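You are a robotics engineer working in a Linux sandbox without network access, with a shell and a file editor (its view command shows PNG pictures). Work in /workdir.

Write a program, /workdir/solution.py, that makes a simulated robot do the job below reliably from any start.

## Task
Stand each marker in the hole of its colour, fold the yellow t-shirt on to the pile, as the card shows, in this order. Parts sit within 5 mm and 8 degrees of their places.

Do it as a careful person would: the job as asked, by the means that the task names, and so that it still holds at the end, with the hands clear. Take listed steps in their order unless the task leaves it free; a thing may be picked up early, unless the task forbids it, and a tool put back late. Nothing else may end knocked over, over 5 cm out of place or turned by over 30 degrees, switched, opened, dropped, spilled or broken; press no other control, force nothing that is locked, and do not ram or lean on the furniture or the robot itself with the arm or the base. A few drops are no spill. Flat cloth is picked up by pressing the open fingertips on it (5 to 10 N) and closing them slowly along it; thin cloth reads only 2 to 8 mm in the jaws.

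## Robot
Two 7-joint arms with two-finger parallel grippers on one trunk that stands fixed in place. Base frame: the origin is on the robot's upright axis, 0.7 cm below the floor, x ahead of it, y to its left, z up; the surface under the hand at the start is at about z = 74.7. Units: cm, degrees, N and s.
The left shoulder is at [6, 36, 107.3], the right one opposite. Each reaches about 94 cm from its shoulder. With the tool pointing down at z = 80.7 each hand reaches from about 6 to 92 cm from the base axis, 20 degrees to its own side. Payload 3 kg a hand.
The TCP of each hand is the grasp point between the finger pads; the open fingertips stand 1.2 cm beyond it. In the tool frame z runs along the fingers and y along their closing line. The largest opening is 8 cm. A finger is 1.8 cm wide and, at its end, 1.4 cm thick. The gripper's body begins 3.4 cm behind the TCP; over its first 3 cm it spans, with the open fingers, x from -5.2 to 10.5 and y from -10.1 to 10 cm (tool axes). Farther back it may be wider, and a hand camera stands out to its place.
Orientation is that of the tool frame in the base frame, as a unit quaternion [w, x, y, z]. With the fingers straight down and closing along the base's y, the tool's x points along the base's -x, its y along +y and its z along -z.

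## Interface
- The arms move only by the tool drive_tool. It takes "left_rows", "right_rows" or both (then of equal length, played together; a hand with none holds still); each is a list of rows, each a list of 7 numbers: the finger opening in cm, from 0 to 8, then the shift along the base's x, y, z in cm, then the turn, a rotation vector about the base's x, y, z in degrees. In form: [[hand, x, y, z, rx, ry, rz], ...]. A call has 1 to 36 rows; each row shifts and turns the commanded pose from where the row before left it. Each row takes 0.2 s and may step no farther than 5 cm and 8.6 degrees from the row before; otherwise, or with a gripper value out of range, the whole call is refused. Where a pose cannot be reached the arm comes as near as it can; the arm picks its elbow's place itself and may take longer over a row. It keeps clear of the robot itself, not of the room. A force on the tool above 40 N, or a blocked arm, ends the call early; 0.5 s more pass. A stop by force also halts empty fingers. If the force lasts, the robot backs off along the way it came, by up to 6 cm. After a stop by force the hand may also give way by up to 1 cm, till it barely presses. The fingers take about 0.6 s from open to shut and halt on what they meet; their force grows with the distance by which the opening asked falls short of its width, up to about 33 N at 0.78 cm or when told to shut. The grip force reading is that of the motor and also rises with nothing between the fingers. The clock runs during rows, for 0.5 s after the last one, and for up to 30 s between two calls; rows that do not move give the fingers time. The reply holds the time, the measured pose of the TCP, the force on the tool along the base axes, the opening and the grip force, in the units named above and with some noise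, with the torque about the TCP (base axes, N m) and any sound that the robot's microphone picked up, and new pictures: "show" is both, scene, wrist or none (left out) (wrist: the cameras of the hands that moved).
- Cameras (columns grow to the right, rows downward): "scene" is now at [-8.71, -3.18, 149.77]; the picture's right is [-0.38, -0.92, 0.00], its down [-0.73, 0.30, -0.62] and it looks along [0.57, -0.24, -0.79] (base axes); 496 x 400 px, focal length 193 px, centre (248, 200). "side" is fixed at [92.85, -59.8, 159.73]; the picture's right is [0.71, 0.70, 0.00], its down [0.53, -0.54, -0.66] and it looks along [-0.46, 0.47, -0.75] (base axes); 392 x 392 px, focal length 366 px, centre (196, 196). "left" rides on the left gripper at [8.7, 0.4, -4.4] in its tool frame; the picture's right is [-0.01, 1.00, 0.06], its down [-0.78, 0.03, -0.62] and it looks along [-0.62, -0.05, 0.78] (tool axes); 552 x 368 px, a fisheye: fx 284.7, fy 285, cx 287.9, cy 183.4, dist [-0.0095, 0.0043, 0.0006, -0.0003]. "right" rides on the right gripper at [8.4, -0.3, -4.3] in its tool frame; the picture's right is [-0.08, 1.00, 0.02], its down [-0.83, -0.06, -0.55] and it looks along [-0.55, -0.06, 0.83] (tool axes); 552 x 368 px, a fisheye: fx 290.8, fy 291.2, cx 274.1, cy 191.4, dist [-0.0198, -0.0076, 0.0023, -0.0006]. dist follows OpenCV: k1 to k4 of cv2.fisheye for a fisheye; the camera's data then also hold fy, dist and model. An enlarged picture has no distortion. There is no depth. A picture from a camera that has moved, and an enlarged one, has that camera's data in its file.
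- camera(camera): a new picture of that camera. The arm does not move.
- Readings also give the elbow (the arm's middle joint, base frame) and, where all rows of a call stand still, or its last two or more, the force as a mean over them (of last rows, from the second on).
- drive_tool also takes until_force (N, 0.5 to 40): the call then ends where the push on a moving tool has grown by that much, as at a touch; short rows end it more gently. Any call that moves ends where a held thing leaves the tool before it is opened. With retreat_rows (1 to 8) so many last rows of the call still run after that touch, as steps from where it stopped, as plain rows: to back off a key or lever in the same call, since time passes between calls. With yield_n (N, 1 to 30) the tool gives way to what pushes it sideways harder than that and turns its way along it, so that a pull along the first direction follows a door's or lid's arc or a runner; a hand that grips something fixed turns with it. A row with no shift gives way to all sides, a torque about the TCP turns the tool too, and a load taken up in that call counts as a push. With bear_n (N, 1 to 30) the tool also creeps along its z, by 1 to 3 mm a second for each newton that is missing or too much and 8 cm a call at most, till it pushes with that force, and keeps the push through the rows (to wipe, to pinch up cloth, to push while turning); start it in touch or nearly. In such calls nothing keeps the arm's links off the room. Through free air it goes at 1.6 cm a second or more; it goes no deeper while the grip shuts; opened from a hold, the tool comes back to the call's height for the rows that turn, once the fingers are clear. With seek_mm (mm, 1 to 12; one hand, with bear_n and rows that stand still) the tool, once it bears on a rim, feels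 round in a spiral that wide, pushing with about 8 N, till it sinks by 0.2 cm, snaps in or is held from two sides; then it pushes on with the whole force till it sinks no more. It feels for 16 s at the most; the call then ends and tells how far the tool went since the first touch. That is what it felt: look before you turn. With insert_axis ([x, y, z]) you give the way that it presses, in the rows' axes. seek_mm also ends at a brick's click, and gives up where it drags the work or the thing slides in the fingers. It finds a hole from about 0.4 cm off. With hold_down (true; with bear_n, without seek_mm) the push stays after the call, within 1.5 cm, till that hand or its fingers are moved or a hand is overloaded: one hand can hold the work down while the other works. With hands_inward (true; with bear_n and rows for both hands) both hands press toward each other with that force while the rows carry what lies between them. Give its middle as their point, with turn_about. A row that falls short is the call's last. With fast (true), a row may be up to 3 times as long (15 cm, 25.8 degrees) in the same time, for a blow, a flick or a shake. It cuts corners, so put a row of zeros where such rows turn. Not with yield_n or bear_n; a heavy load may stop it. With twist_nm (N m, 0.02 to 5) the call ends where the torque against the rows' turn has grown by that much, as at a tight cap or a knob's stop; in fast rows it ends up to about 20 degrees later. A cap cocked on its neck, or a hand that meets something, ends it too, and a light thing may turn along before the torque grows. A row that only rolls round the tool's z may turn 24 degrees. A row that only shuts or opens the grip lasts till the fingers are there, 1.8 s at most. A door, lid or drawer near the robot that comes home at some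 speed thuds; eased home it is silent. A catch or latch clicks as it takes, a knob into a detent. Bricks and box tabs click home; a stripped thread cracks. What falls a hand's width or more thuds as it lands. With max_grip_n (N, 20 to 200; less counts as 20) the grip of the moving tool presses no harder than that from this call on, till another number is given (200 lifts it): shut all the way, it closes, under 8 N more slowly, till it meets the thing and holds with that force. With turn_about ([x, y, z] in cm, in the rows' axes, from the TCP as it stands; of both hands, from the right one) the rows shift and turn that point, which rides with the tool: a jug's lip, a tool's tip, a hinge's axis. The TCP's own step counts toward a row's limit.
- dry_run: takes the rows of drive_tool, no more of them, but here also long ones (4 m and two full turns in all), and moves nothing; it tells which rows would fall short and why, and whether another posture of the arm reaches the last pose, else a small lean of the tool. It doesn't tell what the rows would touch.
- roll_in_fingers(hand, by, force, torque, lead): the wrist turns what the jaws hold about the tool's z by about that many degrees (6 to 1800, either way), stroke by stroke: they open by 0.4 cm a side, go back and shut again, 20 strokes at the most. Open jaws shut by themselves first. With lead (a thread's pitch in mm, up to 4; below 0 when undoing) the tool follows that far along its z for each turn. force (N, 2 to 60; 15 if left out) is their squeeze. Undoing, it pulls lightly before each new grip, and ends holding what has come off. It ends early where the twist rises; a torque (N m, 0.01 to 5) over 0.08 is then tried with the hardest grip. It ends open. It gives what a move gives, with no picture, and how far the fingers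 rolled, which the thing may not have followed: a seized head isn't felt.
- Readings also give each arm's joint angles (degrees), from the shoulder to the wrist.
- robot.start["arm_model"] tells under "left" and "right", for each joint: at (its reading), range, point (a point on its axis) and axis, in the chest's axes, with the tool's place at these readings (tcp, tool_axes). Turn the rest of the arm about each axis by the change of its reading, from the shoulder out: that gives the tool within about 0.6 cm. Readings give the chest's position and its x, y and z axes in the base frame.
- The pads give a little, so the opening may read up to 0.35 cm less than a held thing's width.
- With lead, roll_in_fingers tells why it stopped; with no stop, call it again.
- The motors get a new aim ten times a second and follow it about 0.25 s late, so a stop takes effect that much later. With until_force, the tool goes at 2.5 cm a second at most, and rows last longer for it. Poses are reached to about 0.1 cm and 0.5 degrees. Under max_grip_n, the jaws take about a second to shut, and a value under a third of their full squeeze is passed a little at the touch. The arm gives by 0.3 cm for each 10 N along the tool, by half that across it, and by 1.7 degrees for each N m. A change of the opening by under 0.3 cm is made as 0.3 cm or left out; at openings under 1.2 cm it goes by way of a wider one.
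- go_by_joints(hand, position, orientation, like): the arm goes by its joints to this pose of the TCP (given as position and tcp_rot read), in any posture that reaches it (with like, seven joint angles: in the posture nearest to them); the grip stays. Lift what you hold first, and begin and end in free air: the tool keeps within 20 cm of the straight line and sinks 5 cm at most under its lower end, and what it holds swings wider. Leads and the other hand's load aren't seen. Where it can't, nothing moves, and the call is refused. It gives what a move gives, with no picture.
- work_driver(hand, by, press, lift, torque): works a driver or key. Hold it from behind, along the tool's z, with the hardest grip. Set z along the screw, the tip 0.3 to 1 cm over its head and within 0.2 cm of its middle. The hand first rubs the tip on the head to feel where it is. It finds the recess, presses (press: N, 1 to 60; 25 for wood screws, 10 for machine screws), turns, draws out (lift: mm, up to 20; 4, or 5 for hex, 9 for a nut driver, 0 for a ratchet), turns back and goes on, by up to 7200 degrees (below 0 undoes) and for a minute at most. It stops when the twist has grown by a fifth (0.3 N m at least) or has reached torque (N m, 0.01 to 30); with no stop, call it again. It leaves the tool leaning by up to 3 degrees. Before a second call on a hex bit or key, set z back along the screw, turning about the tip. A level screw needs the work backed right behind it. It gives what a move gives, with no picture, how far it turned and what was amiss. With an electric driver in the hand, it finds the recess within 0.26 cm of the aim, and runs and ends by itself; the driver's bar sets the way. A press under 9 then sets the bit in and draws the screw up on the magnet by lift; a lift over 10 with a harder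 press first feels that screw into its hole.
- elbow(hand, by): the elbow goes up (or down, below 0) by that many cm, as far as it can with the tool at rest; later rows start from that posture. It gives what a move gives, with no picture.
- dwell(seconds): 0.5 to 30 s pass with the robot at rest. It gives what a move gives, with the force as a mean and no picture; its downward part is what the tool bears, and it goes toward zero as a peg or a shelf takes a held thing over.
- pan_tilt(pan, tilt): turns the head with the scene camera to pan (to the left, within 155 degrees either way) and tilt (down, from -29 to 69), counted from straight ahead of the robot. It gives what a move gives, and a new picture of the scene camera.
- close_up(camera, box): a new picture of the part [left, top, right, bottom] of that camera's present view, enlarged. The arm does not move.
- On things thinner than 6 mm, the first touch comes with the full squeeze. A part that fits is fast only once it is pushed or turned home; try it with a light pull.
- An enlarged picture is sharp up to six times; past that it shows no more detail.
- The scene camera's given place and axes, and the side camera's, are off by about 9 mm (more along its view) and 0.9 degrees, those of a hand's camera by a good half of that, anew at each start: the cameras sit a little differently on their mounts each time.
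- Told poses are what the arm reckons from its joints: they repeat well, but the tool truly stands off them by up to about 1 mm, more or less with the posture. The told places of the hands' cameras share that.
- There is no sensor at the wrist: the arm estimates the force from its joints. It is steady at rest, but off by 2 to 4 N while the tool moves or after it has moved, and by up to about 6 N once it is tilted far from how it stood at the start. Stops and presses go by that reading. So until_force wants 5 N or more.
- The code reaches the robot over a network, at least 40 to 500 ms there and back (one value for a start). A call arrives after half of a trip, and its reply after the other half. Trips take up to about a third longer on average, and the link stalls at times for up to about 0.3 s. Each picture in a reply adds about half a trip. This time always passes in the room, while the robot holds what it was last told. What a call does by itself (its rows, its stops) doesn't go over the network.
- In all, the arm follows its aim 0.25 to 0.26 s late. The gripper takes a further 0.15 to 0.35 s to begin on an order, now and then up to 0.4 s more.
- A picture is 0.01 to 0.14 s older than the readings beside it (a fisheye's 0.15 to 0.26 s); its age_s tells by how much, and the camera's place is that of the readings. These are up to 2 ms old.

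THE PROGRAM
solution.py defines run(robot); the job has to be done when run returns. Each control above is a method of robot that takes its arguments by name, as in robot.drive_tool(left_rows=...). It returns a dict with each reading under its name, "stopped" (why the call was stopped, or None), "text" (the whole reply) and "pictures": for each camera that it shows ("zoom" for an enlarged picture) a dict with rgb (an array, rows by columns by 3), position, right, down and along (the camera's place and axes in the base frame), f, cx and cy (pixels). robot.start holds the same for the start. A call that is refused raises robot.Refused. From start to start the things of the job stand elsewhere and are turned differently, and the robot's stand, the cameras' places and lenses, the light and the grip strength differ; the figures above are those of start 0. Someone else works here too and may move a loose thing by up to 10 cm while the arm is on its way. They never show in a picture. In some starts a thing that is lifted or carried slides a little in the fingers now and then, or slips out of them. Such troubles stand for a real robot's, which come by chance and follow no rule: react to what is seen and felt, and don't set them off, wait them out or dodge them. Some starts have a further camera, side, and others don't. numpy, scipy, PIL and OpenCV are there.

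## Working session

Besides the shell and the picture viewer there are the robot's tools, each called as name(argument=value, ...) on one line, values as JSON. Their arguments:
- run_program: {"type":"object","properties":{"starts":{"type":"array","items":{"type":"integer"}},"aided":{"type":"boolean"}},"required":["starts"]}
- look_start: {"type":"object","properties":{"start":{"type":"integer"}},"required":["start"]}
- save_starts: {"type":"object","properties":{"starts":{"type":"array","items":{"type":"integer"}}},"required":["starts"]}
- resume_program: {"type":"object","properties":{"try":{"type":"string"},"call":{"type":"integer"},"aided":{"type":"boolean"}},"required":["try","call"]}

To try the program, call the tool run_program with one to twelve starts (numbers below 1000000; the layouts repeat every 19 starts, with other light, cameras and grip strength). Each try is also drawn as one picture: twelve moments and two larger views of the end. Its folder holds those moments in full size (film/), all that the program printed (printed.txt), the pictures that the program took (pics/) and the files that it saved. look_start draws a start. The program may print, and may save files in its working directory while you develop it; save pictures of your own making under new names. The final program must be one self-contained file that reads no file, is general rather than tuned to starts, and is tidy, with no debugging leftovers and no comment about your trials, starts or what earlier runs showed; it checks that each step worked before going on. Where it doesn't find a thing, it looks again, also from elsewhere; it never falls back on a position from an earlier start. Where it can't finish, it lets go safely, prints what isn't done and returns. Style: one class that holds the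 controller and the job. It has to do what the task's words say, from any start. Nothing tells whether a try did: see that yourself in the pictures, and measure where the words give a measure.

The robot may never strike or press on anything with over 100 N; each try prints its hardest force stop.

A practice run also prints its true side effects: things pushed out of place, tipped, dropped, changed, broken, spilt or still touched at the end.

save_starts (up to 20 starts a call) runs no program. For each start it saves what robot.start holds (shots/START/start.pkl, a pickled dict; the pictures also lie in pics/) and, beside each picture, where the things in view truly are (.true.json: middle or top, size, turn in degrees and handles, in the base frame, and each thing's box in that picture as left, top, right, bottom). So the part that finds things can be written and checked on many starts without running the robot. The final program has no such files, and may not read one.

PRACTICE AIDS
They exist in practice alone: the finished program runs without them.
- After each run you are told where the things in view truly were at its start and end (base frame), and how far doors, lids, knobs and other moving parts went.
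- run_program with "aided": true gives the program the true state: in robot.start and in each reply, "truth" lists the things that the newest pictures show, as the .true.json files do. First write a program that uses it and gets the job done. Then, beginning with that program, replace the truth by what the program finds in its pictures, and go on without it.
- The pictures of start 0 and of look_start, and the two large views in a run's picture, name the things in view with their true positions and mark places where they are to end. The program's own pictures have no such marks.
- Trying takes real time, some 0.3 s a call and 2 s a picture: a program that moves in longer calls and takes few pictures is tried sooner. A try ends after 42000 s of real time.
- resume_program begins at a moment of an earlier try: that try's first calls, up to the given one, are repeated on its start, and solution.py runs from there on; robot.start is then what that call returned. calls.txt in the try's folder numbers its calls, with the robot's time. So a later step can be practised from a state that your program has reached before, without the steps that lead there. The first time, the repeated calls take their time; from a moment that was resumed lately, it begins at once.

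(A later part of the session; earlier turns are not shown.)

```bash
cd /workdir; cat src/p0.py src/p1.py
```

```text
"""Stands three markers in their stand, then folds a t-shirt on to a pile.

Lengths are in cm and angles in degrees, in the robot's base frame. A hand's
pose is the vector (x, y, z, yaw, tilt, roll, finger opening); with all three
angles zero the fingers point down and close along y.
"""
from contextlib import suppress
from functools import partial
from types import SimpleNamespace

import cv2
import numpy as np
from scipy import ndimage, optimize
from scipy.spatial.transform import Rotation

HANDS = ("left", "right")
SIDE = {"left": 1, "right": -1}
COLOURS = ("red", "green", "blue")
UP = np.array([0.0, 0.0, 1.0])
TIP = 1.2                                # from the TCP to the fingertips
HAND_CAMERA = np.array([8.5, 0.0, -4.3])  # in the tool frame
PILE_HEIGHT = 4.6                        # with its board
MARKER_TILT = 30                         # lean of the hand that takes a marker


# ---------------------------------------------------------------- geometry

def unit(v):
    v = np.asarray(v, float)
    return v / (np.linalg.norm(v, axis=-1, keepdims=True) + 1e-12)


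def norm(v):
    return np.linalg.norm(v, axis=-1)


def heading(angle):
    return np.array([np.cos(np.radians(angle)), np.sin(np.radians(angle))])


def bearing(v):
    return float(np.degrees(np.arctan2(v[1], v[0])))


def axes(angle):
    """Rows: the direction of that angle and the direction to its left."""
    return np.array([heading(angle), heading(angle + 90)])


def near(angle, wanted, period=360):
    """The equivalent of an angle that lies nearest to the wanted one."""
    return wanted + (angle - wanted + period / 2) % period - period / 2


def excess(value, limit):
    return np.maximum(value - limit, 0)


def at(xy, z):
    xy = np.asarray(xy, float)[..., :2]
    return np.concatenate([xy, np.full(xy.shape[:-1] + (1,), z)], -1)


def pose(point, yaw=0.0, tilt=0.0, roll=0.0, grip=0.0):
    return np.array([*point, yaw, tilt, roll, grip], float)


def tool_axes(angles):
    turn = Rotation.from_euler("ZYX", angles, degrees=True)
    return turn.as_matrix() * [-1, 1, -1]


def box_points(along, across, step=1.0):
    a = np.linspace(*along, int(np.ptp(along) / step) + 2)
    b = np.linspace(*across, int(np.ptp(across) / step) + 2)
    return np.stack(np.meshgrid(a, b), -1).reshape(-1, 2)


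# ----------------------------------------------------------------- cameras

def camera_axes(cam):
    return np.array([cam["right"], cam["down"], cam["along"]], float)


def fisheye_factor(cam, angle):
    return 1 + sum(k * angle ** (2 * i + 2) for i, k in enumerate(cam["dist"]))


def project(cam, points):
    local = (np.asarray(points, float) - cam["position"]) @ camera_axes(cam).T
    x, y, z = np.moveaxis(local, -1, 0)
    if cam.get("model") == "fisheye":
        radius = np.hypot(x, y) + 1e-9
        angle = np.arctan2(radius, z)
        scale = angle * fisheye_factor(cam, angle) / radius
    else:
        scale = 1 / np.maximum(z, 1e-3)
    return np.stack([cam["cx"] - 0.5 + cam["f"] * x * scale,
                     cam["cy"] - 0.5 + cam.get("fy", cam["f"]) * y * scale], -1)


def rays(cam, pixels):
    pixels = np.asarray(pixels, float)
    x = (pixels[..., 0] + 0.5 - cam["cx"]) / cam["f"]
    y = (pixels[..., 1] + 0.5 - cam["cy"]) / cam.get("fy", cam["f"])
    z = np.ones_like(x)
    if cam.get("model") == "fisheye":
        angle = radius = np.hypot(x, y) + 1e-9
        for _ in range(6):
            angle = radius / fisheye_factor(cam, angle)
        x, y, z = x * np.sin(angle) / radius, y * np.sin(angle) / radius, np.cos(angle)
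    return unit(np.stack([x, y, z], -1) @ camera_axes(cam))


def to_height(cam, points, z):
    """Slides points along their lines of sight to the height z."""
    sight = np.asarray(points, float) - cam["position"]
    return cam["position"] + sight * ((z - cam["position"][2]) / sight[..., 2])[..., None]


def remounted(cam, error):
    """A camera corrected by a turn (rad) and a shift in its own axes."""
    old = camera_axes(cam)
    new = Rotation.from_rotvec(error[:3]).as_matrix().T @ old
    return dict(cam, position=np.asarray(cam["position"], float) + error[3:] @ old,
                right=new[0], down=new[1], along=new[2])


def triangulate(cams, pixels, seen):
    """Points nearest to their rays, and the angles by which the rays miss."""
    origin = np.array([c["position"] for c in cams])[:, None]
    sight = np.array([rays(c, p) for c, p in zip(cams, pixels)])
    across = (np.eye(3) - sight[..., None] * sight[..., None, :]) * seen[..., None, None]
    points = np.linalg.solve(across.sum(0), (across @ origin[..., None]).sum(0))[..., 0]
    miss = (across @ unit(points - origin)[..., None])[..., 0]
    return points, miss


# ---------------------------------------------------------------- pictures

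def plane(centre, up, left, half, res):
    """A grid of points on a plane, laid out like a picture."""
    a = np.arange(half[0], -half[0], -res)[:, None, None]
    b = np.arange(half[1], -half[1], -res)[None, :, None]
    return np.asarray(centre, float) + a * np.asarray(up) + b * np.asarray(left)


def level_plane(centre, z, half, res, angle=0.0):
    return plane(at(centre, z), *at(axes(angle), 0), half, res)


def grid_points(grid, pixels):
    steps = np.array([grid[0, 1] - grid[0, 0], grid[1, 0] - grid[0, 0]])
    return grid[0, 0] + np.asarray(pixels, float) @ steps


def grid_pixels(grid, points):
    steps = np.array([grid[0, 1] - grid[0, 0], grid[1, 0] - grid[0, 0]])[:, :2]
    return (np.asarray(points)[..., :2] - grid[0, 0, :2]) @ np.linalg.inv(steps)


def grid_values(grid, image, points):
    columns, rows = np.moveaxis(grid_pixels(grid, points), -1, 0)
    return ndimage.map_coordinates(np.asarray(image, float), [rows, columns], order=1, mode="nearest")


def sample(cam, grid):
    """The picture as it would look painted on the points of a grid."""
    pixels = project(cam, grid).astype(np.float32)
    return cv2.remap(np.ascontiguousarray(cam["rgb"], np.uint8), pixels, None, cv2.INTER_LINEAR)


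def log_colours(image, blur=1.0):
    smooth = cv2.GaussianBlur(image.astype(np.float32), (0, 0), blur)
    return np.moveaxis(np.log(smooth + 4), -1, 0)


def white_gains(image):
    """The gains that take a gross colour cast out of a camera's pictures; a mild one is left."""
    dimmest = image.min(-1)
    low, high = np.percentile(dimmest, [93, 99])
    white = np.median(np.log(image[(low <= dimmest) & (dimmest <= high)] + 4.0), 0)
    return np.exp((white.mean() - white) * (np.ptp(white) > 0.5))


def yellowness(image):
    r, g, b = log_colours(image)
    return (r + g) / 2 - b, r - g


def colour_mask(image, colour):
    """Where a marker's colour is at least half as strong as at its strongest."""
    r, g, b = log_colours(image, 0.7)
    score, plain, least = {
        "red": (np.minimum(r - g, r - b) - 0.3 * np.maximum(g - b, 0), 0.15, 0.38),
        "green": (np.minimum(g - r, g - b), -0.08, 0.07),
        "blue": (np.minimum(b - r, 1.5 * (b - g)), 0.05, 0.2)}[colour]
    strongest = cv2.erode(score, np.ones((5, 5), np.uint8)).max()
    return (score > max(least, plain + 0.45 * (strongest - plain))) & (image.max(-1) > 18)


def pile_mask(r, g, b, share):
    """Where a picture is at least half as blue as it is at that percentile."""
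    blue = np.minimum(b - r, 2 * (g - r))
    return blue > max(0.08, np.percentile(blue, share) / 2)


def blobs(mask, least=1):
    """The connected parts of a mask, the largest first."""
    labels, _ = ndimage.label(mask)
    sizes = np.bincount(labels.ravel())[1:]
    return [labels == i + 1 for i in np.argsort(-sizes)[:12] if sizes[i] >= least]


def morph(mask, operation, radius):
    disc = cv2.getStructuringElement(cv2.MORPH_ELLIPSE, (2 * radius + 1,) * 2)
    return cv2.morphologyEx(mask.astype(np.uint8), operation, disc) > 0


def hull_of(mask):
    hull = cv2.convexHull(np.argwhere(mask)[:, ::-1].astype(np.int32))
    return cv2.fillConvexPoly(np.zeros(mask.shape, np.uint8), hull, 1) > 0


def signed_distance(mask, res):
    """The distance to a mask's edge, positive inside it."""
    inside = cv2.distanceTransform(mask.astype(np.uint8), cv2.DIST_L2, 5)
    outside = cv2.distanceTransform((~mask).astype(np.uint8), cv2.DIST_L2, 5)
    return np.clip(np.where(mask, inside - 0.5, 0.5 - outside) * res, -200, 200)


def track_features(cams, grid, patch=11, reach=34):
    """Pixels at which several pictures show the same spots near a plane."""
    views = []
    for cam in cams:
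        grey = log_colours(sample(cam, grid), 1.2).mean(0)
        views.append(grey - cv2.GaussianBlur(grey, (0, 0), 10))
    edge = patch + reach
    inner = np.zeros(views[0].shape, np.uint8)
    inner[edge:-edge, edge:-edge] = 1
    spots = cv2.goodFeaturesToTrack(views[0], 90, 0.004, 11, mask=inner, blockSize=7)
    spots = np.zeros((0, 2), int) if spots is None else spots[:, 0].astype(int)
    found = np.tile(spots.astype(float), (len(cams), 1, 1))
    seen = np.zeros(found.shape[:2])
    seen[0] = 1
    for n, (x, y) in enumerate(spots):
        template = views[0][y - patch:y + patch + 1, x - patch:x + patch + 1]
        for k in range(1, len(cams)):
            window = views[k][y - edge:y + edge + 1, x - edge:x + edge + 1]
            score = cv2.matchTemplate(window, template, cv2.TM_CCOEFF_NORMED)
            _, best, _, (u, v) = cv2.minMaxLoc(score[1:-1, 1:-1])
            lines = np.array([score[v + 1, u:u + 3], score[v:v + 3, u + 1]])
            fine = lines @ [0.5, 0, -0.5] / np.minimum(lines @ [1, -2, 1], -1e-6)
            found[k, n] += np.array([u, v]) + 1 - reach + np.clip(fine, -1, 1)
            seen[k, n] = best > 0.86
    keep = seen.sum(0) >= 3
    pixels = np.array([project(c, grid_points(grid, f)) for c, f in zip(cams, found)])
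    return pixels[:, keep], seen[:, keep]


def bar_of(grid, mask):
    """A marker among the blobs of its colour: its foot and its cap end.

    The white band splits it into a long part (the cap) and a short one.
    """
    cell = norm(grid[0, 1] - grid[0, 0]) ** 2
    parts = [grid[b] for b in blobs(morph(mask, cv2.MORPH_CLOSE, 2), 1.0 / cell)]
    for i, cap in enumerate(parts):
        for foot in parts[i + 1:]:
            both = np.concatenate([cap, foot])
            middle = both.mean(0)
            _, spread, directions = np.linalg.svd(both - middle, full_matrices=False)
            axis = directions[0] * np.sign(directions[0] @ (cap.mean(0) - middle))
            low, high = np.percentile((both - middle) @ axis, [0.3, 99.7])
            if 8 < high - low < 15.5 and spread[1] / np.sqrt(len(both)) < 0.75:
                return np.array([middle + low * axis, middle + high * axis])
    return None


# ------------------------------------------------------------------- reach

def shoulder(hand):
    return np.array([6.0, 36.0 * SIDE[hand], 107.3])


def stretch_of(hand, points, fingers=-UP):
    """How far the wrist is from the shoulder when the fingers point that way."""
    arm = np.asarray(points) - 21.0 * fingers - shoulder(hand)
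    along = arm @ fingers
    return np.hypot(along, np.sqrt(np.maximum(norm(arm) ** 2 - along ** 2, 0)) - 8.8)


def turned(goal, turn):
    """The pose, turned about its TCP by a rotation vector."""
    yaw, tilt, roll = (Rotation.from_rotvec(turn, degrees=True)
                       * Rotation.from_euler("ZYX", goal[3:6], degrees=True)).as_euler("ZYX", degrees=True)
    return pose(goal[:3], near(yaw, goal[3]), tilt, roll, goal[6])


def reaching(hand, goal):
    """The goal, leaning out or in no more than the arm needs to reach it."""
    turns = np.outer(np.arange(-44, 58, 2), unit(np.cross(goal[:3] - shoulder(hand), UP)))
    ways = Rotation.from_rotvec(turns, degrees=True).apply(tool_axes(goal[3:6])[:, 2])
    stretch = np.array([stretch_of(hand, goal[:3], fingers) for fingers in ways])
    return turned(goal, turns[(norm(turns) + 40 * (excess(stretch, 69) + excess(28, stretch))).argmin()])


def easy_yaw(hand, points):
    """The yaw at which the wrist is in the middle of its range."""
    x, y = np.moveaxis(points[..., :2] - shoulder(hand)[:2], -1, 0)
    return np.degrees(np.arctan2(y, x)) - 45 * SIDE[hand]


def crowding(hand, own, other, margin):
    """By how much the other hand stands too close beside this hand's forearm."""
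    out = unit(own - shoulder(hand)[:2])
    behind = ((own - other) * out).sum(-1)
    beside = SIDE[hand] * ((own - other) * out[..., ::-1] * [-1, 1]).sum(-1)
    return (behind > 0) * excess(8 + margin + 0.25 * behind, beside)


def lean_apart(width):
    """The tilt that keeps two hands clear of each other when their fingers are that far apart."""
    return -1.4 * excess(23, width)


def abreast(middle, facing, width):
    """Where two hands are that stand side by side."""
    return {h: middle[:2] + SIDE[h] * width / 2 * heading(facing + 90) for h in HANDS}


# Points on the underside of a hand, in the tool frame: fingers, body, cable and camera.
HAND_SHAPE = np.vstack([
    at(box_points((-0.9, 0.9), (-1.5, 1.5), 4), TIP), at(box_points((-3.3, 3.3), (-10.1, 10.1), 3), -3.4),
    at(box_points((-5.2, -5), (-7, 7), 3), -4), at(box_points((5, 10.5), (-2.5, 2.5), 3), -3.4)])


# ------------------------------------------------------- the shirt's shape

# Half of the flat shirt, as (toward the collar, to the left) from its middle.
HEM, ARMPIT, CUFF_LOW, CUFF_TOP, SHOULDER, NECK = HALF_SHIRT = np.array([
    [-21.2, 15.2], [3.7, 15.4], [3.9, 19.7], [9.2, 23.4], [17.2, 13.2], [21.0, 5.0]])
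SHIRT = np.vstack([HALF_SHIRT, HALF_SHIRT[::-1] * [1, -1]])
TWINS = np.array([[1, 1], [1, -1]])                       # a corner and its mirror image
COLLAR_EDGE = [0, 2.5, 4.9, 9], [0.2, -0.1, -1.1, 1.4]   # out from the neck, and toward the hem


def placed(lay, points):
    """Where points of the flat shirt lie.

    A lay is (x, y, angle, scale, way, limit): what is farther than limit from
    the shirt's middle in the direction way is folded back.
    """
    way = heading(lay[4])
    points = points - 2 * np.maximum(points @ way - lay[5], 0)[..., None] * way
    return lay[:2] + lay[3] * points @ axes(lay[2])


def flaps(lay):
    """The outlines of the parts on either side of a lay's fold."""
    beyond = SHIRT @ heading(lay[4]) - lay[5]
    parts = [], []
    for i in range(len(SHIRT)):
        if (beyond[i - 1] > 0) != (beyond[i] > 0):
            cut = SHIRT[i] + (SHIRT[i - 1] - SHIRT[i]) * beyond[i] / (beyond[i] - beyond[i - 1])
            for part in parts:
                part.append(cut)
        parts[int(beyond[i] > 0)].append(SHIRT[i])
    return [placed(lay, np.array(part)) for part in parts if part]


def painted(outlines, centre, res):
    image = np.zeros((int(72 / res),) * 2, np.uint8)
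    for outline in outlines:
        corners = np.round((outline - centre + 36) / res * 16).astype(np.int32)
        cv2.fillPoly(image, [corners], 1, shift=4)
    return image


def centroid(image, res):
    return np.argwhere(image).mean(0)[::-1] * res - 36


def outline_of(grid, mask):
    contours, _ = cv2.findContours(mask.astype(np.uint8), cv2.RETR_EXTERNAL, cv2.CHAIN_APPROX_NONE)
    return grid_points(grid, max(contours, key=cv2.contourArea)[:, 0])[:, :2]


def fit_lay(outline, folded):
    """The lay that best fills an outline, and the share by which they agree."""
    centre = centroid(painted([outline], outline.mean(0), 0.5), 0.5) + outline.mean(0)
    folds = [(way, limit) for way in range(0, 360, 6) for limit in np.arange(0, 19, 1.5)]
    lays = [np.array([0, 0, 0, 1, *fold], float) for fold in (folds if folded else [(0, 99)])]
    for lay in lays:
        lay[:2] = -centroid(painted(flaps(lay), 0, 1.0), 1.0)
    angles = np.arange(-180, 180, 5)
    shapes = np.array([painted(flaps(lay), 0, 1.0).ravel() for lay in lays], np.float32)
    views = np.array([painted([(outline - centre) @ axes(a).T], 0, 1.0).ravel() for a in angles], np.float32)
    common = shapes @ views.T
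    share = common / (shapes.sum(1)[:, None] + views.sum(1) - common)
    seen = painted([outline], centre, 0.25)

    def misfit(lay):
        shape = painted(flaps(lay), centre, 0.25)
        return cv2.countNonZero(shape ^ seen) / cv2.countNonZero(shape | seen) + 3 * (lay[3] - 1) ** 2

    fits = []
    for _ in range(4 if folded else 2):
        i, k = np.unravel_index(share.argmax(), share.shape)
        share[:, np.abs(near(angles - angles[k], 0)) < 20] = 0
        lay = np.array([*(centre + lays[i][:2] @ axes(angles[k])), angles[k], *lays[i][3:]])
        for size in (1.0, 0.5):
            simplex = lay + size * np.vstack([np.zeros(6), np.diag([1, 1, 3, 0.03, 4, 1])])
            lay = optimize.minimize(misfit, lay, method="Nelder-Mead",
                                    options={"initial_simplex": simplex, "maxfev": 160}).x
        fits.append((lay, 1 - misfit(lay)))
    return max(fits, key=lambda fit: fit[1])


def corner_of(outline, lay, corner, side):
    """Where a corner of the shirt really is, given where the lay expects it."""
    i = int(norm(SHIRT - corner * [1, side]).argmin())
    outward = unit(unit(SHIRT[i] - SHIRT[i - 1]) + unit(SHIRT[i] - SHIRT[(i + 1) % len(SHIRT)]))
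    expected, beyond = placed(lay, np.array([SHIRT[i], SHIRT[i] + 0.1 * outward]))
    score = outline @ unit(beyond - expected) - 2 * np.maximum(norm(outline - expected) - 4.5, 0)
    return outline[score > score.max() - 0.25].mean(0)


def seated(grid, mask, point, closing, opening, margin=0.1):
    """The spot nearest to point at which both fingertips stand on the cloth."""
    depth = signed_distance(mask, norm(grid[0, 1] - grid[0, 0]))
    spots = point + box_points((-8, 8), (-8, 8), 0.2)
    tips = box_points((-1, 1), (-1, 1), 2) * [opening / 2 + 0.7, 0.9] @ axes(closing)
    lack = margin - grid_values(grid, depth, spots[:, None] + tips).min(1)
    return spots[(norm(spots - point) + 20 * lack.clip(0)).argmin()]


def edge_point(outline, point, outward, inset):
    """The spot that far inside the outline's edge, on the line from point in the direction outward."""
    along, across = ((outline - point) @ axes(outward).T).T
    off = np.abs(across) + excess(np.abs(along), 9)
    return point + (along[off < off.min() + 0.6].max() - inset) * heading(outward)


def corners_in_sight(outline, lay, corner):
    """A corner and its twin, if both lie on the outline and well apart."""
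    found = [corner_of(outline, lay, corner, side) for side in (1, -1)]
    expected = placed(lay, corner * TWINS)
    close = all(norm(outline - e).min() < 3 and norm(f - e) < 6.5 for f, e in zip(found, expected))
    return found if close and norm(found[0] - found[1]) > 1.55 * corner[1] else None


def box_around(outline, facing, part=(0.16, 0.84)):
    """The rectangle, turned by about facing, whose sides follow that part of an outline's length."""
    def sides(angle):
        along, across = (outline @ axes(angle).T).T
        share = (along - along.min()) / np.ptp(along)
        inner = (part[0] < share) & (share < part[1])
        return along, across[inner & (across > across.mean())], across[inner & (across < across.mean())]

    angle = min(facing + np.arange(-25, 25, 0.5), key=lambda a: sum(side.var() for side in sides(a)[1:]))
    along, left, right = sides(angle)
    middle = np.array([along.min() + along.max(), np.median(left) + np.median(right)]) / 2
    return SimpleNamespace(middle=middle @ axes(angle), angle=angle, length=np.ptp(along),
                           width=np.median(left) - np.median(right))


def followed(body, outline, side):
    """The box of the body, moved to where its edge on that side now lies."""
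    along, across = ((outline - body.middle) @ axes(body.angle).T).T
    edge = (along > 2) & (along < 17) & (side * across > 6)
    slope, offset = np.polyfit(along[edge] - 9.5, across[edge], 1)
    slope = np.clip(slope, -0.1, 0.1) / 2
    shift = offset - 9.5 * slope - side * body.width / 2
    return SimpleNamespace(middle=body.middle + shift * heading(body.angle + 90), angle=body.angle + np.degrees(slope),
                           length=body.length, width=body.width)


def collar_offset(outline, body):
    """How far the collar lies to the left of the body's middle line."""
    along, across = ((outline - body.middle) @ axes(body.angle).T).T
    beside = np.arange(-7.5, 7.6, 0.2)

    def misfit(middle):
        edge = np.where(np.abs(across - middle - beside[:, None]) < 0.2, along, 0).min(1)
        rest = edge - np.interp(np.abs(beside), *COLLAR_EDGE)
        return np.std(rest - np.polyval(np.polyfit(beside, rest, 1), beside))

    return min(np.arange(-5, 5.05, 0.1), key=misfit)


def waist(outline, box, along):
    """The middle of an outline, that far along a box."""
    ahead, across = ((outline - box.middle) @ axes(box.angle).T).T
    part = across[np.abs(ahead - along) < 4]
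    middle = (np.median(part[part > part.mean()]) + np.median(part[part < part.mean()])) / 2
    return box.middle + [along, middle] @ axes(box.angle)


def turned_in(seen, body):
    """By how much the spread shirt falls short of its full shape, the sleeves aside."""
    half = np.array([[1.2, 4.5], [5.5, 11.5], [14, 14], [24, 13.7], [32, 13.7], [38.5, 12.5], [39.5, 0]])
    points = body.middle + (np.vstack([half, half * [1, -1]]) - [body.length / 2, 0]) @ axes(body.angle)
    return -grid_values(seen.grid, signed_distance(seen.mask, 0.2), points).min()


def end_corners(outline, facing):
    """The corners of an outline's far end, by the hand on whose side they lie."""
    scores = {h: outline @ ([1, SIDE[h]] @ axes(facing)) for h in HANDS}
    return {h: outline[score > score.max() - 0.3].mean(0) for h, score in scores.items()}


def likely_cuffs(outline, lay):
    """Where the cuffs lie if the shirt was laid down by a cuff and the opposite corner of the hem."""
    ends = end_corners(outline, 180)
    away, cuffs = bearing(ends["right"] - ends["left"]) - 90, placed(lay, CUFF_TOP * TWINS)
    cuff, other = sorted(end_corners(outline, away + 180).values(), key=lambda end: norm(cuffs - end).min())
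    return [cuff, outline[(outline @ (heading(away) + 0.5 * unit(other - cuff))).argmax()]]


def edges_beyond(outline, box):
    """How far an outline reaches beyond each side of a box, the far end first: at most, where, and in the main."""
    edges = []
    for outward, half, span in zip(box.angle + np.arange(0, 360, 90), 2 * [box.length, box.width], 2 * [box.width, box.length]):
        out, beside = ((outline - box.middle) @ axes(outward).T - [half / 2, 0]).T
        edges.append(SimpleNamespace(outward=outward, half=half / 2, span=span, most=out.max(), where=beside[out.argmax()],
                                     main=np.median(out[(out > out.mean()) & (np.abs(beside - beside.mean()) < 0.35 * span)])))
    return edges
```

```bash
cd /workdir; cat src/p2.py
```

```text
class Job:
    """The controller and the job."""

    def __init__(self, robot):
        self.robot = robot
        self.now = dict(robot.start)
        self.aim = {h: pose(np.zeros(3), grip=self.gap(h)) for h in HANDS}
        for hand in HANDS:
            self.aim[hand] = self.measured(hand)
        self.gains = {name: white_gains(cam["rgb"]) for name, cam in robot.start["pictures"].items()}
        self.mount = {}
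        self.table = 74.2
        self.tones = self.dropped_at = self.pile_home = None
        self.misses = 0
        self.chance = np.random.default_rng(0)

    # -------------------------------------------------------------- moving

    def gap(self, hand):
        return float(np.clip(self.now[hand + "_finger_gap"], 0, 8))

    def measured(self, hand):
        w, x, y, z = self.now[hand + "_tcp_rot"]
        turn = Rotation.from_quat([x, y, z, w]).as_matrix() * [-1, 1, -1]
        yaw, tilt, roll = Rotation.from_matrix(turn).as_euler("ZYX", degrees=True)
        aim = self.aim[hand]
        return pose(self.now[hand + "_position"], near(yaw, aim[3]), tilt, roll, aim[6])

    def changed(self, hand, shift=(0, 0, 0), **parts):
        """The hand's present aim, shifted and with some of its parts replaced."""
        new = self.aim[hand].copy()
        new[:3] += shift
        for name, value in parts.items():
            new[("x", "y", "z", "yaw", "tilt", "roll", "grip").index(name)] = value
        return new

    def move(self, ways, step=4.8, rest=0, skips=4, **options):
        """Drives one hand or both through lists of poses, in step with each other.

        step is the longest shift in a row: one number, or one for each pose.
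        Rows that are out of reach on the way are skipped, a few times at most.
        Returns whether the hands came to the last poses.
        """
        ways = {h: np.atleast_2d(w) for h, w in ways.items()}
        track = {h: [self.aim[h]] for h in ways}
        legs = len(next(iter(ways.values())))
        for i, longest in enumerate(np.broadcast_to(step, legs)):
            change = {h: ways[h][i] - track[h][-1] for h in ways}
            count = max(max(norm(c[:3]) / longest, abs(c[6]) / longest / 1.5,
                            np.hypot(abs(c[3]) + abs(c[5]), c[4]) / 8) for c in change.values())
            for hand in ways:
                rows = max(1, int(np.ceil(count - 1e-6)))
                track[hand] += list(np.linspace(track[hand][-1], ways[hand][i], rows + 1)[1:])
        track = {h: np.array(t + t[-1:] * rest) for h, t in track.items()}
        rows = {}
        for hand in ways:
            part = track[hand][:37]
            turns = Rotation.from_euler("ZYX", part[:, 3:6], degrees=True)
            rows[hand + "_rows"] = np.column_stack([
                np.clip(part[1:, 6], 0, 8), np.diff(part[:, :3], axis=0),
                (turns[1:] * turns[:-1].inv()).as_rotvec(degrees=True)]).tolist()
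        self.now.update(self.robot.drive_tool(**rows, **options))
        self.aim.update({h: t[:37][-1].copy() for h, t in track.items()})
        stopped, pressing = bool(self.now["stopped"]), "bear_n" in options
        arrived = all(self.is_at(h, self.aim[h]) for h in ways)
        if stopped or pressing or not arrived:
            self.aim.update({h: self.measured(h) for h in ways})
        onward = 37
        if not (arrived or pressing):
            onward = 3 + int(sum(norm((t[:37] - self.measured(h))[:, :6]) for h, t in track.items()).argmin())
            skips -= 1
            if skips >= 0 and "the other arm" in self.now["text"]:
                self.raise_elbows()
        if not stopped and skips >= 0 and len(next(iter(track.values()))) > onward:
            return self.move({h: t[onward:] for h, t in track.items()}, np.max(step), 0, skips, **options)
        return not stopped and (arrived or pressing)

    def raise_elbows(self):
        for hand in HANDS:
            if abs(self.now[hand + "_joint angles"][2]) > 15:
                with suppress(self.robot.Refused):
                    self.now.update(self.robot.elbow(hand=hand, by=15))

    def is_at(self, hand, goal):
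        off = self.measured(hand) - goal
        return norm(off[:3]) < 1.0 and np.abs(off[3:6]).max() < 5

    def trim(self, goals, within=0.12):
        """Removes what is left between the measured poses and the goals."""
        for _ in range(3):
            off = {h: g - self.measured(h) for h, g in goals.items()}
            if all(norm(o[:3]) < within and np.abs(o[3:6]).max() < 1.2 for o in off.values()):
                break
            if any(norm(o[:3]) > 4 for o in off.values()):
                return False
            for hand in goals:
                self.aim[hand] = self.measured(hand)
            if not self.move(goals, step=2, rest=1):
                return False
        return all(norm((g - self.measured(h))[:3]) < 3 * within for h, g in goals.items())

    def travel(self, goals, clear=17.0, **options):
        """Goes to the goals by way of a height at which nothing stands."""
        ways = {}
        for hand, goal in goals.items():
            up, over = self.aim[hand].copy(), np.array(goal)
            up[2], over[2] = (max(z, self.table + clear) for z in (up[2], over[2]))
            ways[hand] = [up, over, goal + pose(min(3.2, over[2] - goal[2]) * UP), goal]
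        return self.move(ways, step=(4.8, 4.8, 3.5, 0.8), **options)

    def parked(self, hand):
        return pose([30, 48 * SIDE[hand], 120], grip=8)

    def lift(self, hand):
        return self.aim[hand][2] > self.table + 16 or self.move(
            {hand: reaching(hand, self.changed(hand, z=self.table + 20))}, skips=1)

    def park(self, *hands):
        """Takes hands out of the head camera's sight; one that is hemmed in goes last."""
        goals = {h: self.parked(h) for h in hands or HANDS}
        goals = {h: g for h, g in goals.items() if norm(g - self.aim[h]) > 1}
        if goals:
            self.travel(goals, skips=0)
        hemmed_in = [h for h in goals if not self.lift(h)]
        for hand in sorted(goals, key=hemmed_in.count):
            self.lift(hand)
            twist = (np.abs(self.now[hand + "_joint angles"])[[0, 2, 4]] * [1, 3, 1]).max()
            if (twist > 45 or not self.is_at(hand, goals[hand])) and not self.unwind(hand, goals[hand]):
                self.travel({hand: goals[hand]})

    def unwind(self, hand, goal):
        """Goes to a pose in free air by the joints, into a posture with the elbow up."""
        x, y, z, w = Rotation.from_matrix(tool_axes(goal[3:6])).as_quat()
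        wrist = goal[:3] - 20 * tool_axes(goal[3:6])[:, 2]
        swing = -SIDE[hand] * bearing(wrist[:2] - [6, 36 * SIDE[hand]])
        spin = swing + SIDE[hand] * goal[3]
        bend = goal[4] * np.sin(np.radians(spin))
        easy = [swing, 10, 0, 115, float(bend), 70, float(np.clip(spin - 0.4 * bend, -200, 110))]
        try:
            self.now.update(self.robot.go_by_joints(
                hand=hand, position=goal[:3].tolist(), orientation=[w, x, y, z], like=easy))
        except self.robot.Refused:
            return False
        self.aim[hand][:6] = goal[:6]
        self.aim[hand] = self.measured(hand)
        return self.is_at(hand, goal)

    # ------------------------------------------------------------- looking

    def corrected(self, name, cam):
        """A picture of that camera, freed of the camera's cast and mounting error."""
        return dict(remounted(cam, self.mount[name]), rgb=np.clip(cam["rgb"] * self.gains[name], 0, 255).astype(np.uint8))

    def hand_picture(self, hand):
        return self.corrected(hand, self.robot.camera(camera=hand)["pictures"][hand])

    def head_picture(self, points):
        """An enlarged picture of the head camera that holds all these points."""
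        size = np.array(self.head["rgb"].shape[1::-1], float)
        pixels = project(remounted(self.head, self.mount["scene"]), np.reshape(points, (-1, 3)))
        low, high = pixels.min(0), pixels.max(0)
        half = size / 2 * np.clip(((high - low) / size).max(), 1 / 7, 1)
        middle = np.clip((low + high) / 2, half, size - half)
        box = np.round([*(middle - half), *(middle + half)]).astype(int).tolist()
        return self.corrected("scene", self.robot.close_up(camera="scene", box=box)["pictures"]["zoom"])

    def head_picture_of(self, centre, half):
        return self.head_picture(centre + half * at(np.vstack([np.eye(2), -np.eye(2)]), 0))

    def viewpoint(self, target, distance, yaw, tilt):
        """The pose from which a hand's camera sees the target clear of the fingers."""
        sight = np.array([-np.sin(np.radians(27)), 0, np.cos(np.radians(27))])
        point = target - tool_axes([yaw, tilt, 0]) @ (HAND_CAMERA + distance * sight)
        return pose(point, yaw, tilt, grip=8)

    def find_boards(self):
        """Rough places of the pile and of the markers' board."""
        for pan, tilt in ((0, 48), (-20, 52), (20, 52), (0, 38)):
            self.head = self.robot.pan_tilt(pan=pan, tilt=tilt)["pictures"]["scene"]
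            grid = level_plane((55, 0), self.table + 2, (30, 85), 0.4)
            r, g, b = log_colours(sample(self.corrected("scene", self.head), grid), 0.5)
            blue = blobs(pile_mask(r, g, b, 98.5), 500)
            if not blue:
                continue
            pile = grid[ndimage.binary_fill_holes(blue[0])].mean(0)
            score = (norm(grid - pile) > 40).astype(float)
            for tint, share, size, power in ((np.minimum(g - r, g - b), 99.9, 70, 0.3),
                                             (np.minimum(b - r, 2 * (b - g)), 99.9, 70, 0.3), (b - g, 96, 45, 1.0)):
                tint = tint - ndimage.median_filter(tint[::4, ::4], 31).repeat(4, 0).repeat(4, 1)[:len(r), :r.shape[1]]
                mask = tint > np.percentile(tint[norm(grid - pile) > 25], share)
                score *= ndimage.uniform_filter(mask.astype(float), size).clip(0) ** power
            if score.max() > 0.005:
                score = ndimage.gaussian_filter(score, 5)
                return pile[:2], grid.reshape(-1, 3)[score.argmax(), :2] + [3, 0]
        raise RuntimeError("the pile and the markers' board are not to be seen")

    def survey(self):
        """Looks at both boards from several sides, to learn how the cameras sit."""
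        self.park()
        self.mount = {name: np.zeros(6) for name in HANDS + ("scene",)}
        self.pile_spot, self.board_spot = self.find_boards()
        spots = {"left": at(self.pile_spot, self.table + 4), "right": at(self.board_spot, self.table + 1)}
        from_head = {h: self.head_picture_of(spots[h], 21) for h in HANDS}
        views = {h: [] for h in HANDS}
        for yaw, tilt in ((0, 32), (-65, 10), (0, -8), (80, -5), (130, 25)):
            goals = {h: self.viewpoint(spots[h], 34, -SIDE[h] * yaw, tilt) for h in HANDS}
            self.move(goals, rest=3)
            for hand in HANDS:
                views[hand].append((hand, self.hand_picture(hand)))
        groups = [(views[h] + [("scene", from_head[h])], spots[h]) for h in HANDS]
        self.calibrate(groups)
        self.views = {h: [remounted(c, self.mount[h]) for _, c in views[h]] for h in HANDS}
        self.park()
        self.map_table()
        self.feel_table()
        self.find_holes()

    def calibrate(self, groups):
        """Finds the mounting errors with which all pictures agree."""
        names = list(self.mount)
        spread = np.tile([0.01, 0.01, 0.01, 0.5, 0.5, 0.5], 3)
        tracks = [list(track_features([c for _, c in views], level_plane(spot, spot[2], (22, 20), 0.1)))
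                  for views, spot in groups]
        if min(seen.shape[1] for _, seen in tracks) < 6:
            raise RuntimeError("the cameras do not show the same things")

        def solve(errors):
            mount = dict(zip(names, (errors * spread).reshape(3, 6)))
            return [triangulate([remounted(c, mount[n]) for n, c in views], *track)
                    for (views, _), track in zip(groups, tracks)]

        def misfit(errors, weights):
            return np.concatenate([(miss * w[:, None]).ravel() / 0.003 for (_, miss), w in zip(solve(errors), weights)] + [errors])

        errors = np.zeros(18)
        for limit in (0.03, 0.015, 0.008, 0.005, 0.004, 0.004):
            weights = [np.exp(-(norm(miss).max(0) / limit) ** 2) for _, miss in solve(errors)]
            errors = optimize.least_squares(misfit, errors, args=(weights,), max_nfev=4).x
        self.mount = dict(zip(names, (errors * spread).reshape(3, 6)))
        points = solve(errors)[1][0][weights[1] >= min(0.3, np.median(weights[1]))]
        self.table = float(np.percentile(points[:, 2], 12)) - 0.5

    def inland(self, points):
        """How far points lie beyond the table's near edge."""
        return (points[..., :2] - self.table_edge) @ heading(self.table_angle)

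    def map_table(self):
        """Maps the bare top of the table, and the room that the shirt has on it."""
        middle = (self.pile_spot + self.board_spot) / 2
        grid = level_plane((55, middle[1] - 15), self.table, (42, 68), 0.4)
        cam = self.head_picture(at([[30, middle[1] + 48], [30, middle[1] - 72], [90, middle[1]],
                                    [16, middle[1]]], self.table))
        image = sample(cam, grid)
        g = log_colours(image)[1]
        yellow, red = yellowness(image)
        between = (np.abs(grid[..., 0] - 57) < 18) & (np.abs(grid[..., 1] - middle[1]) < 24)
        yellow, red = yellow - np.median(yellow[between]), red - np.median(red[between])

        best = (-np.inf, None, None)
        starts = at(np.column_stack([np.arange(16, 42, 0.3), np.zeros(87)]), 0)[:, None, :2]
        for angle in np.arange(-14, 14.1, 0.5):
            ahead, along = axes(angle)
            lines = starts + np.arange(-24, 28)[:, None] * along
            drop = grid_values(grid, g, lines + 0.8 * ahead) - grid_values(grid, g, lines - 0.8 * ahead)
            drop = np.percentile(drop, 25, axis=1)
            drop *= np.median(grid_values(grid, g, lines + 2 * ahead), axis=1) > np.median(g[between]) - 0.6
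            if drop.max() > best[0]:
                best = (drop.max(), angle, starts[drop.argmax(), 0])
        _, self.table_angle, self.table_edge = best
        on_top = self.inland(grid) > 0

        bare = (yellow > -0.17) & (yellow < 0.16) & (np.abs(red) < 0.1)
        self.bare = morph(morph(bare, cv2.MORPH_CLOSE, 1), cv2.MORPH_OPEN, 3) & on_top
        from_board, from_pile = (norm(grid[..., :2] - spot) for spot in (self.board_spot, self.pile_spot))
        self.board, self.tall = np.zeros_like(on_top), np.zeros_like(on_top)
        for board in blobs(morph(yellow < -0.17, cv2.MORPH_OPEN, 2) & on_top & (from_board < 18), 500)[:1]:
            self.board = hull_of(board)
        strokes = cv2.morphologyEx(log_colours(image, 0.5)[1], cv2.MORPH_BLACKHAT, np.ones((9, 9), np.uint8)) > 0.15
        strokes &= (grid[..., 0] > 72) & (from_board > 22) & (from_pile > 20) & morph(yellow < 0.1, cv2.MORPH_ERODE, 2)
        for text in blobs(morph(morph(strokes, cv2.MORPH_CLOSE, 7), cv2.MORPH_OPEN, 1), 150):
            self.tall |= morph(hull_of(text), cv2.MORPH_DILATE, 4)
        self.map_grid, self.on_top = grid, on_top

    def feel_table(self):
        """Finds the table's height with the fingertips."""
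        grid = self.map_grid
        cost = norm(grid[..., :2] - (self.board_spot + [0, -22])) + 100 * (signed_distance(self.bare, 0.4) < 11)
        spot = grid.reshape(-1, 3)[cost.argmin()]
        self.travel({"right": pose(at(spot, self.table + TIP + 1.5), grip=3)}, rest=2)
        self.move({"right": self.changed("right", -4.5 * UP)}, step=0.15, until_force=6)
        if not self.now["stopped"]:
            raise RuntimeError("the table is not where the cameras show it")
        self.move({"right": self.aim["right"]}, rest=6, bear_n=6)
        self.table = self.measured("right")[2] - TIP
        self.park("right")
```

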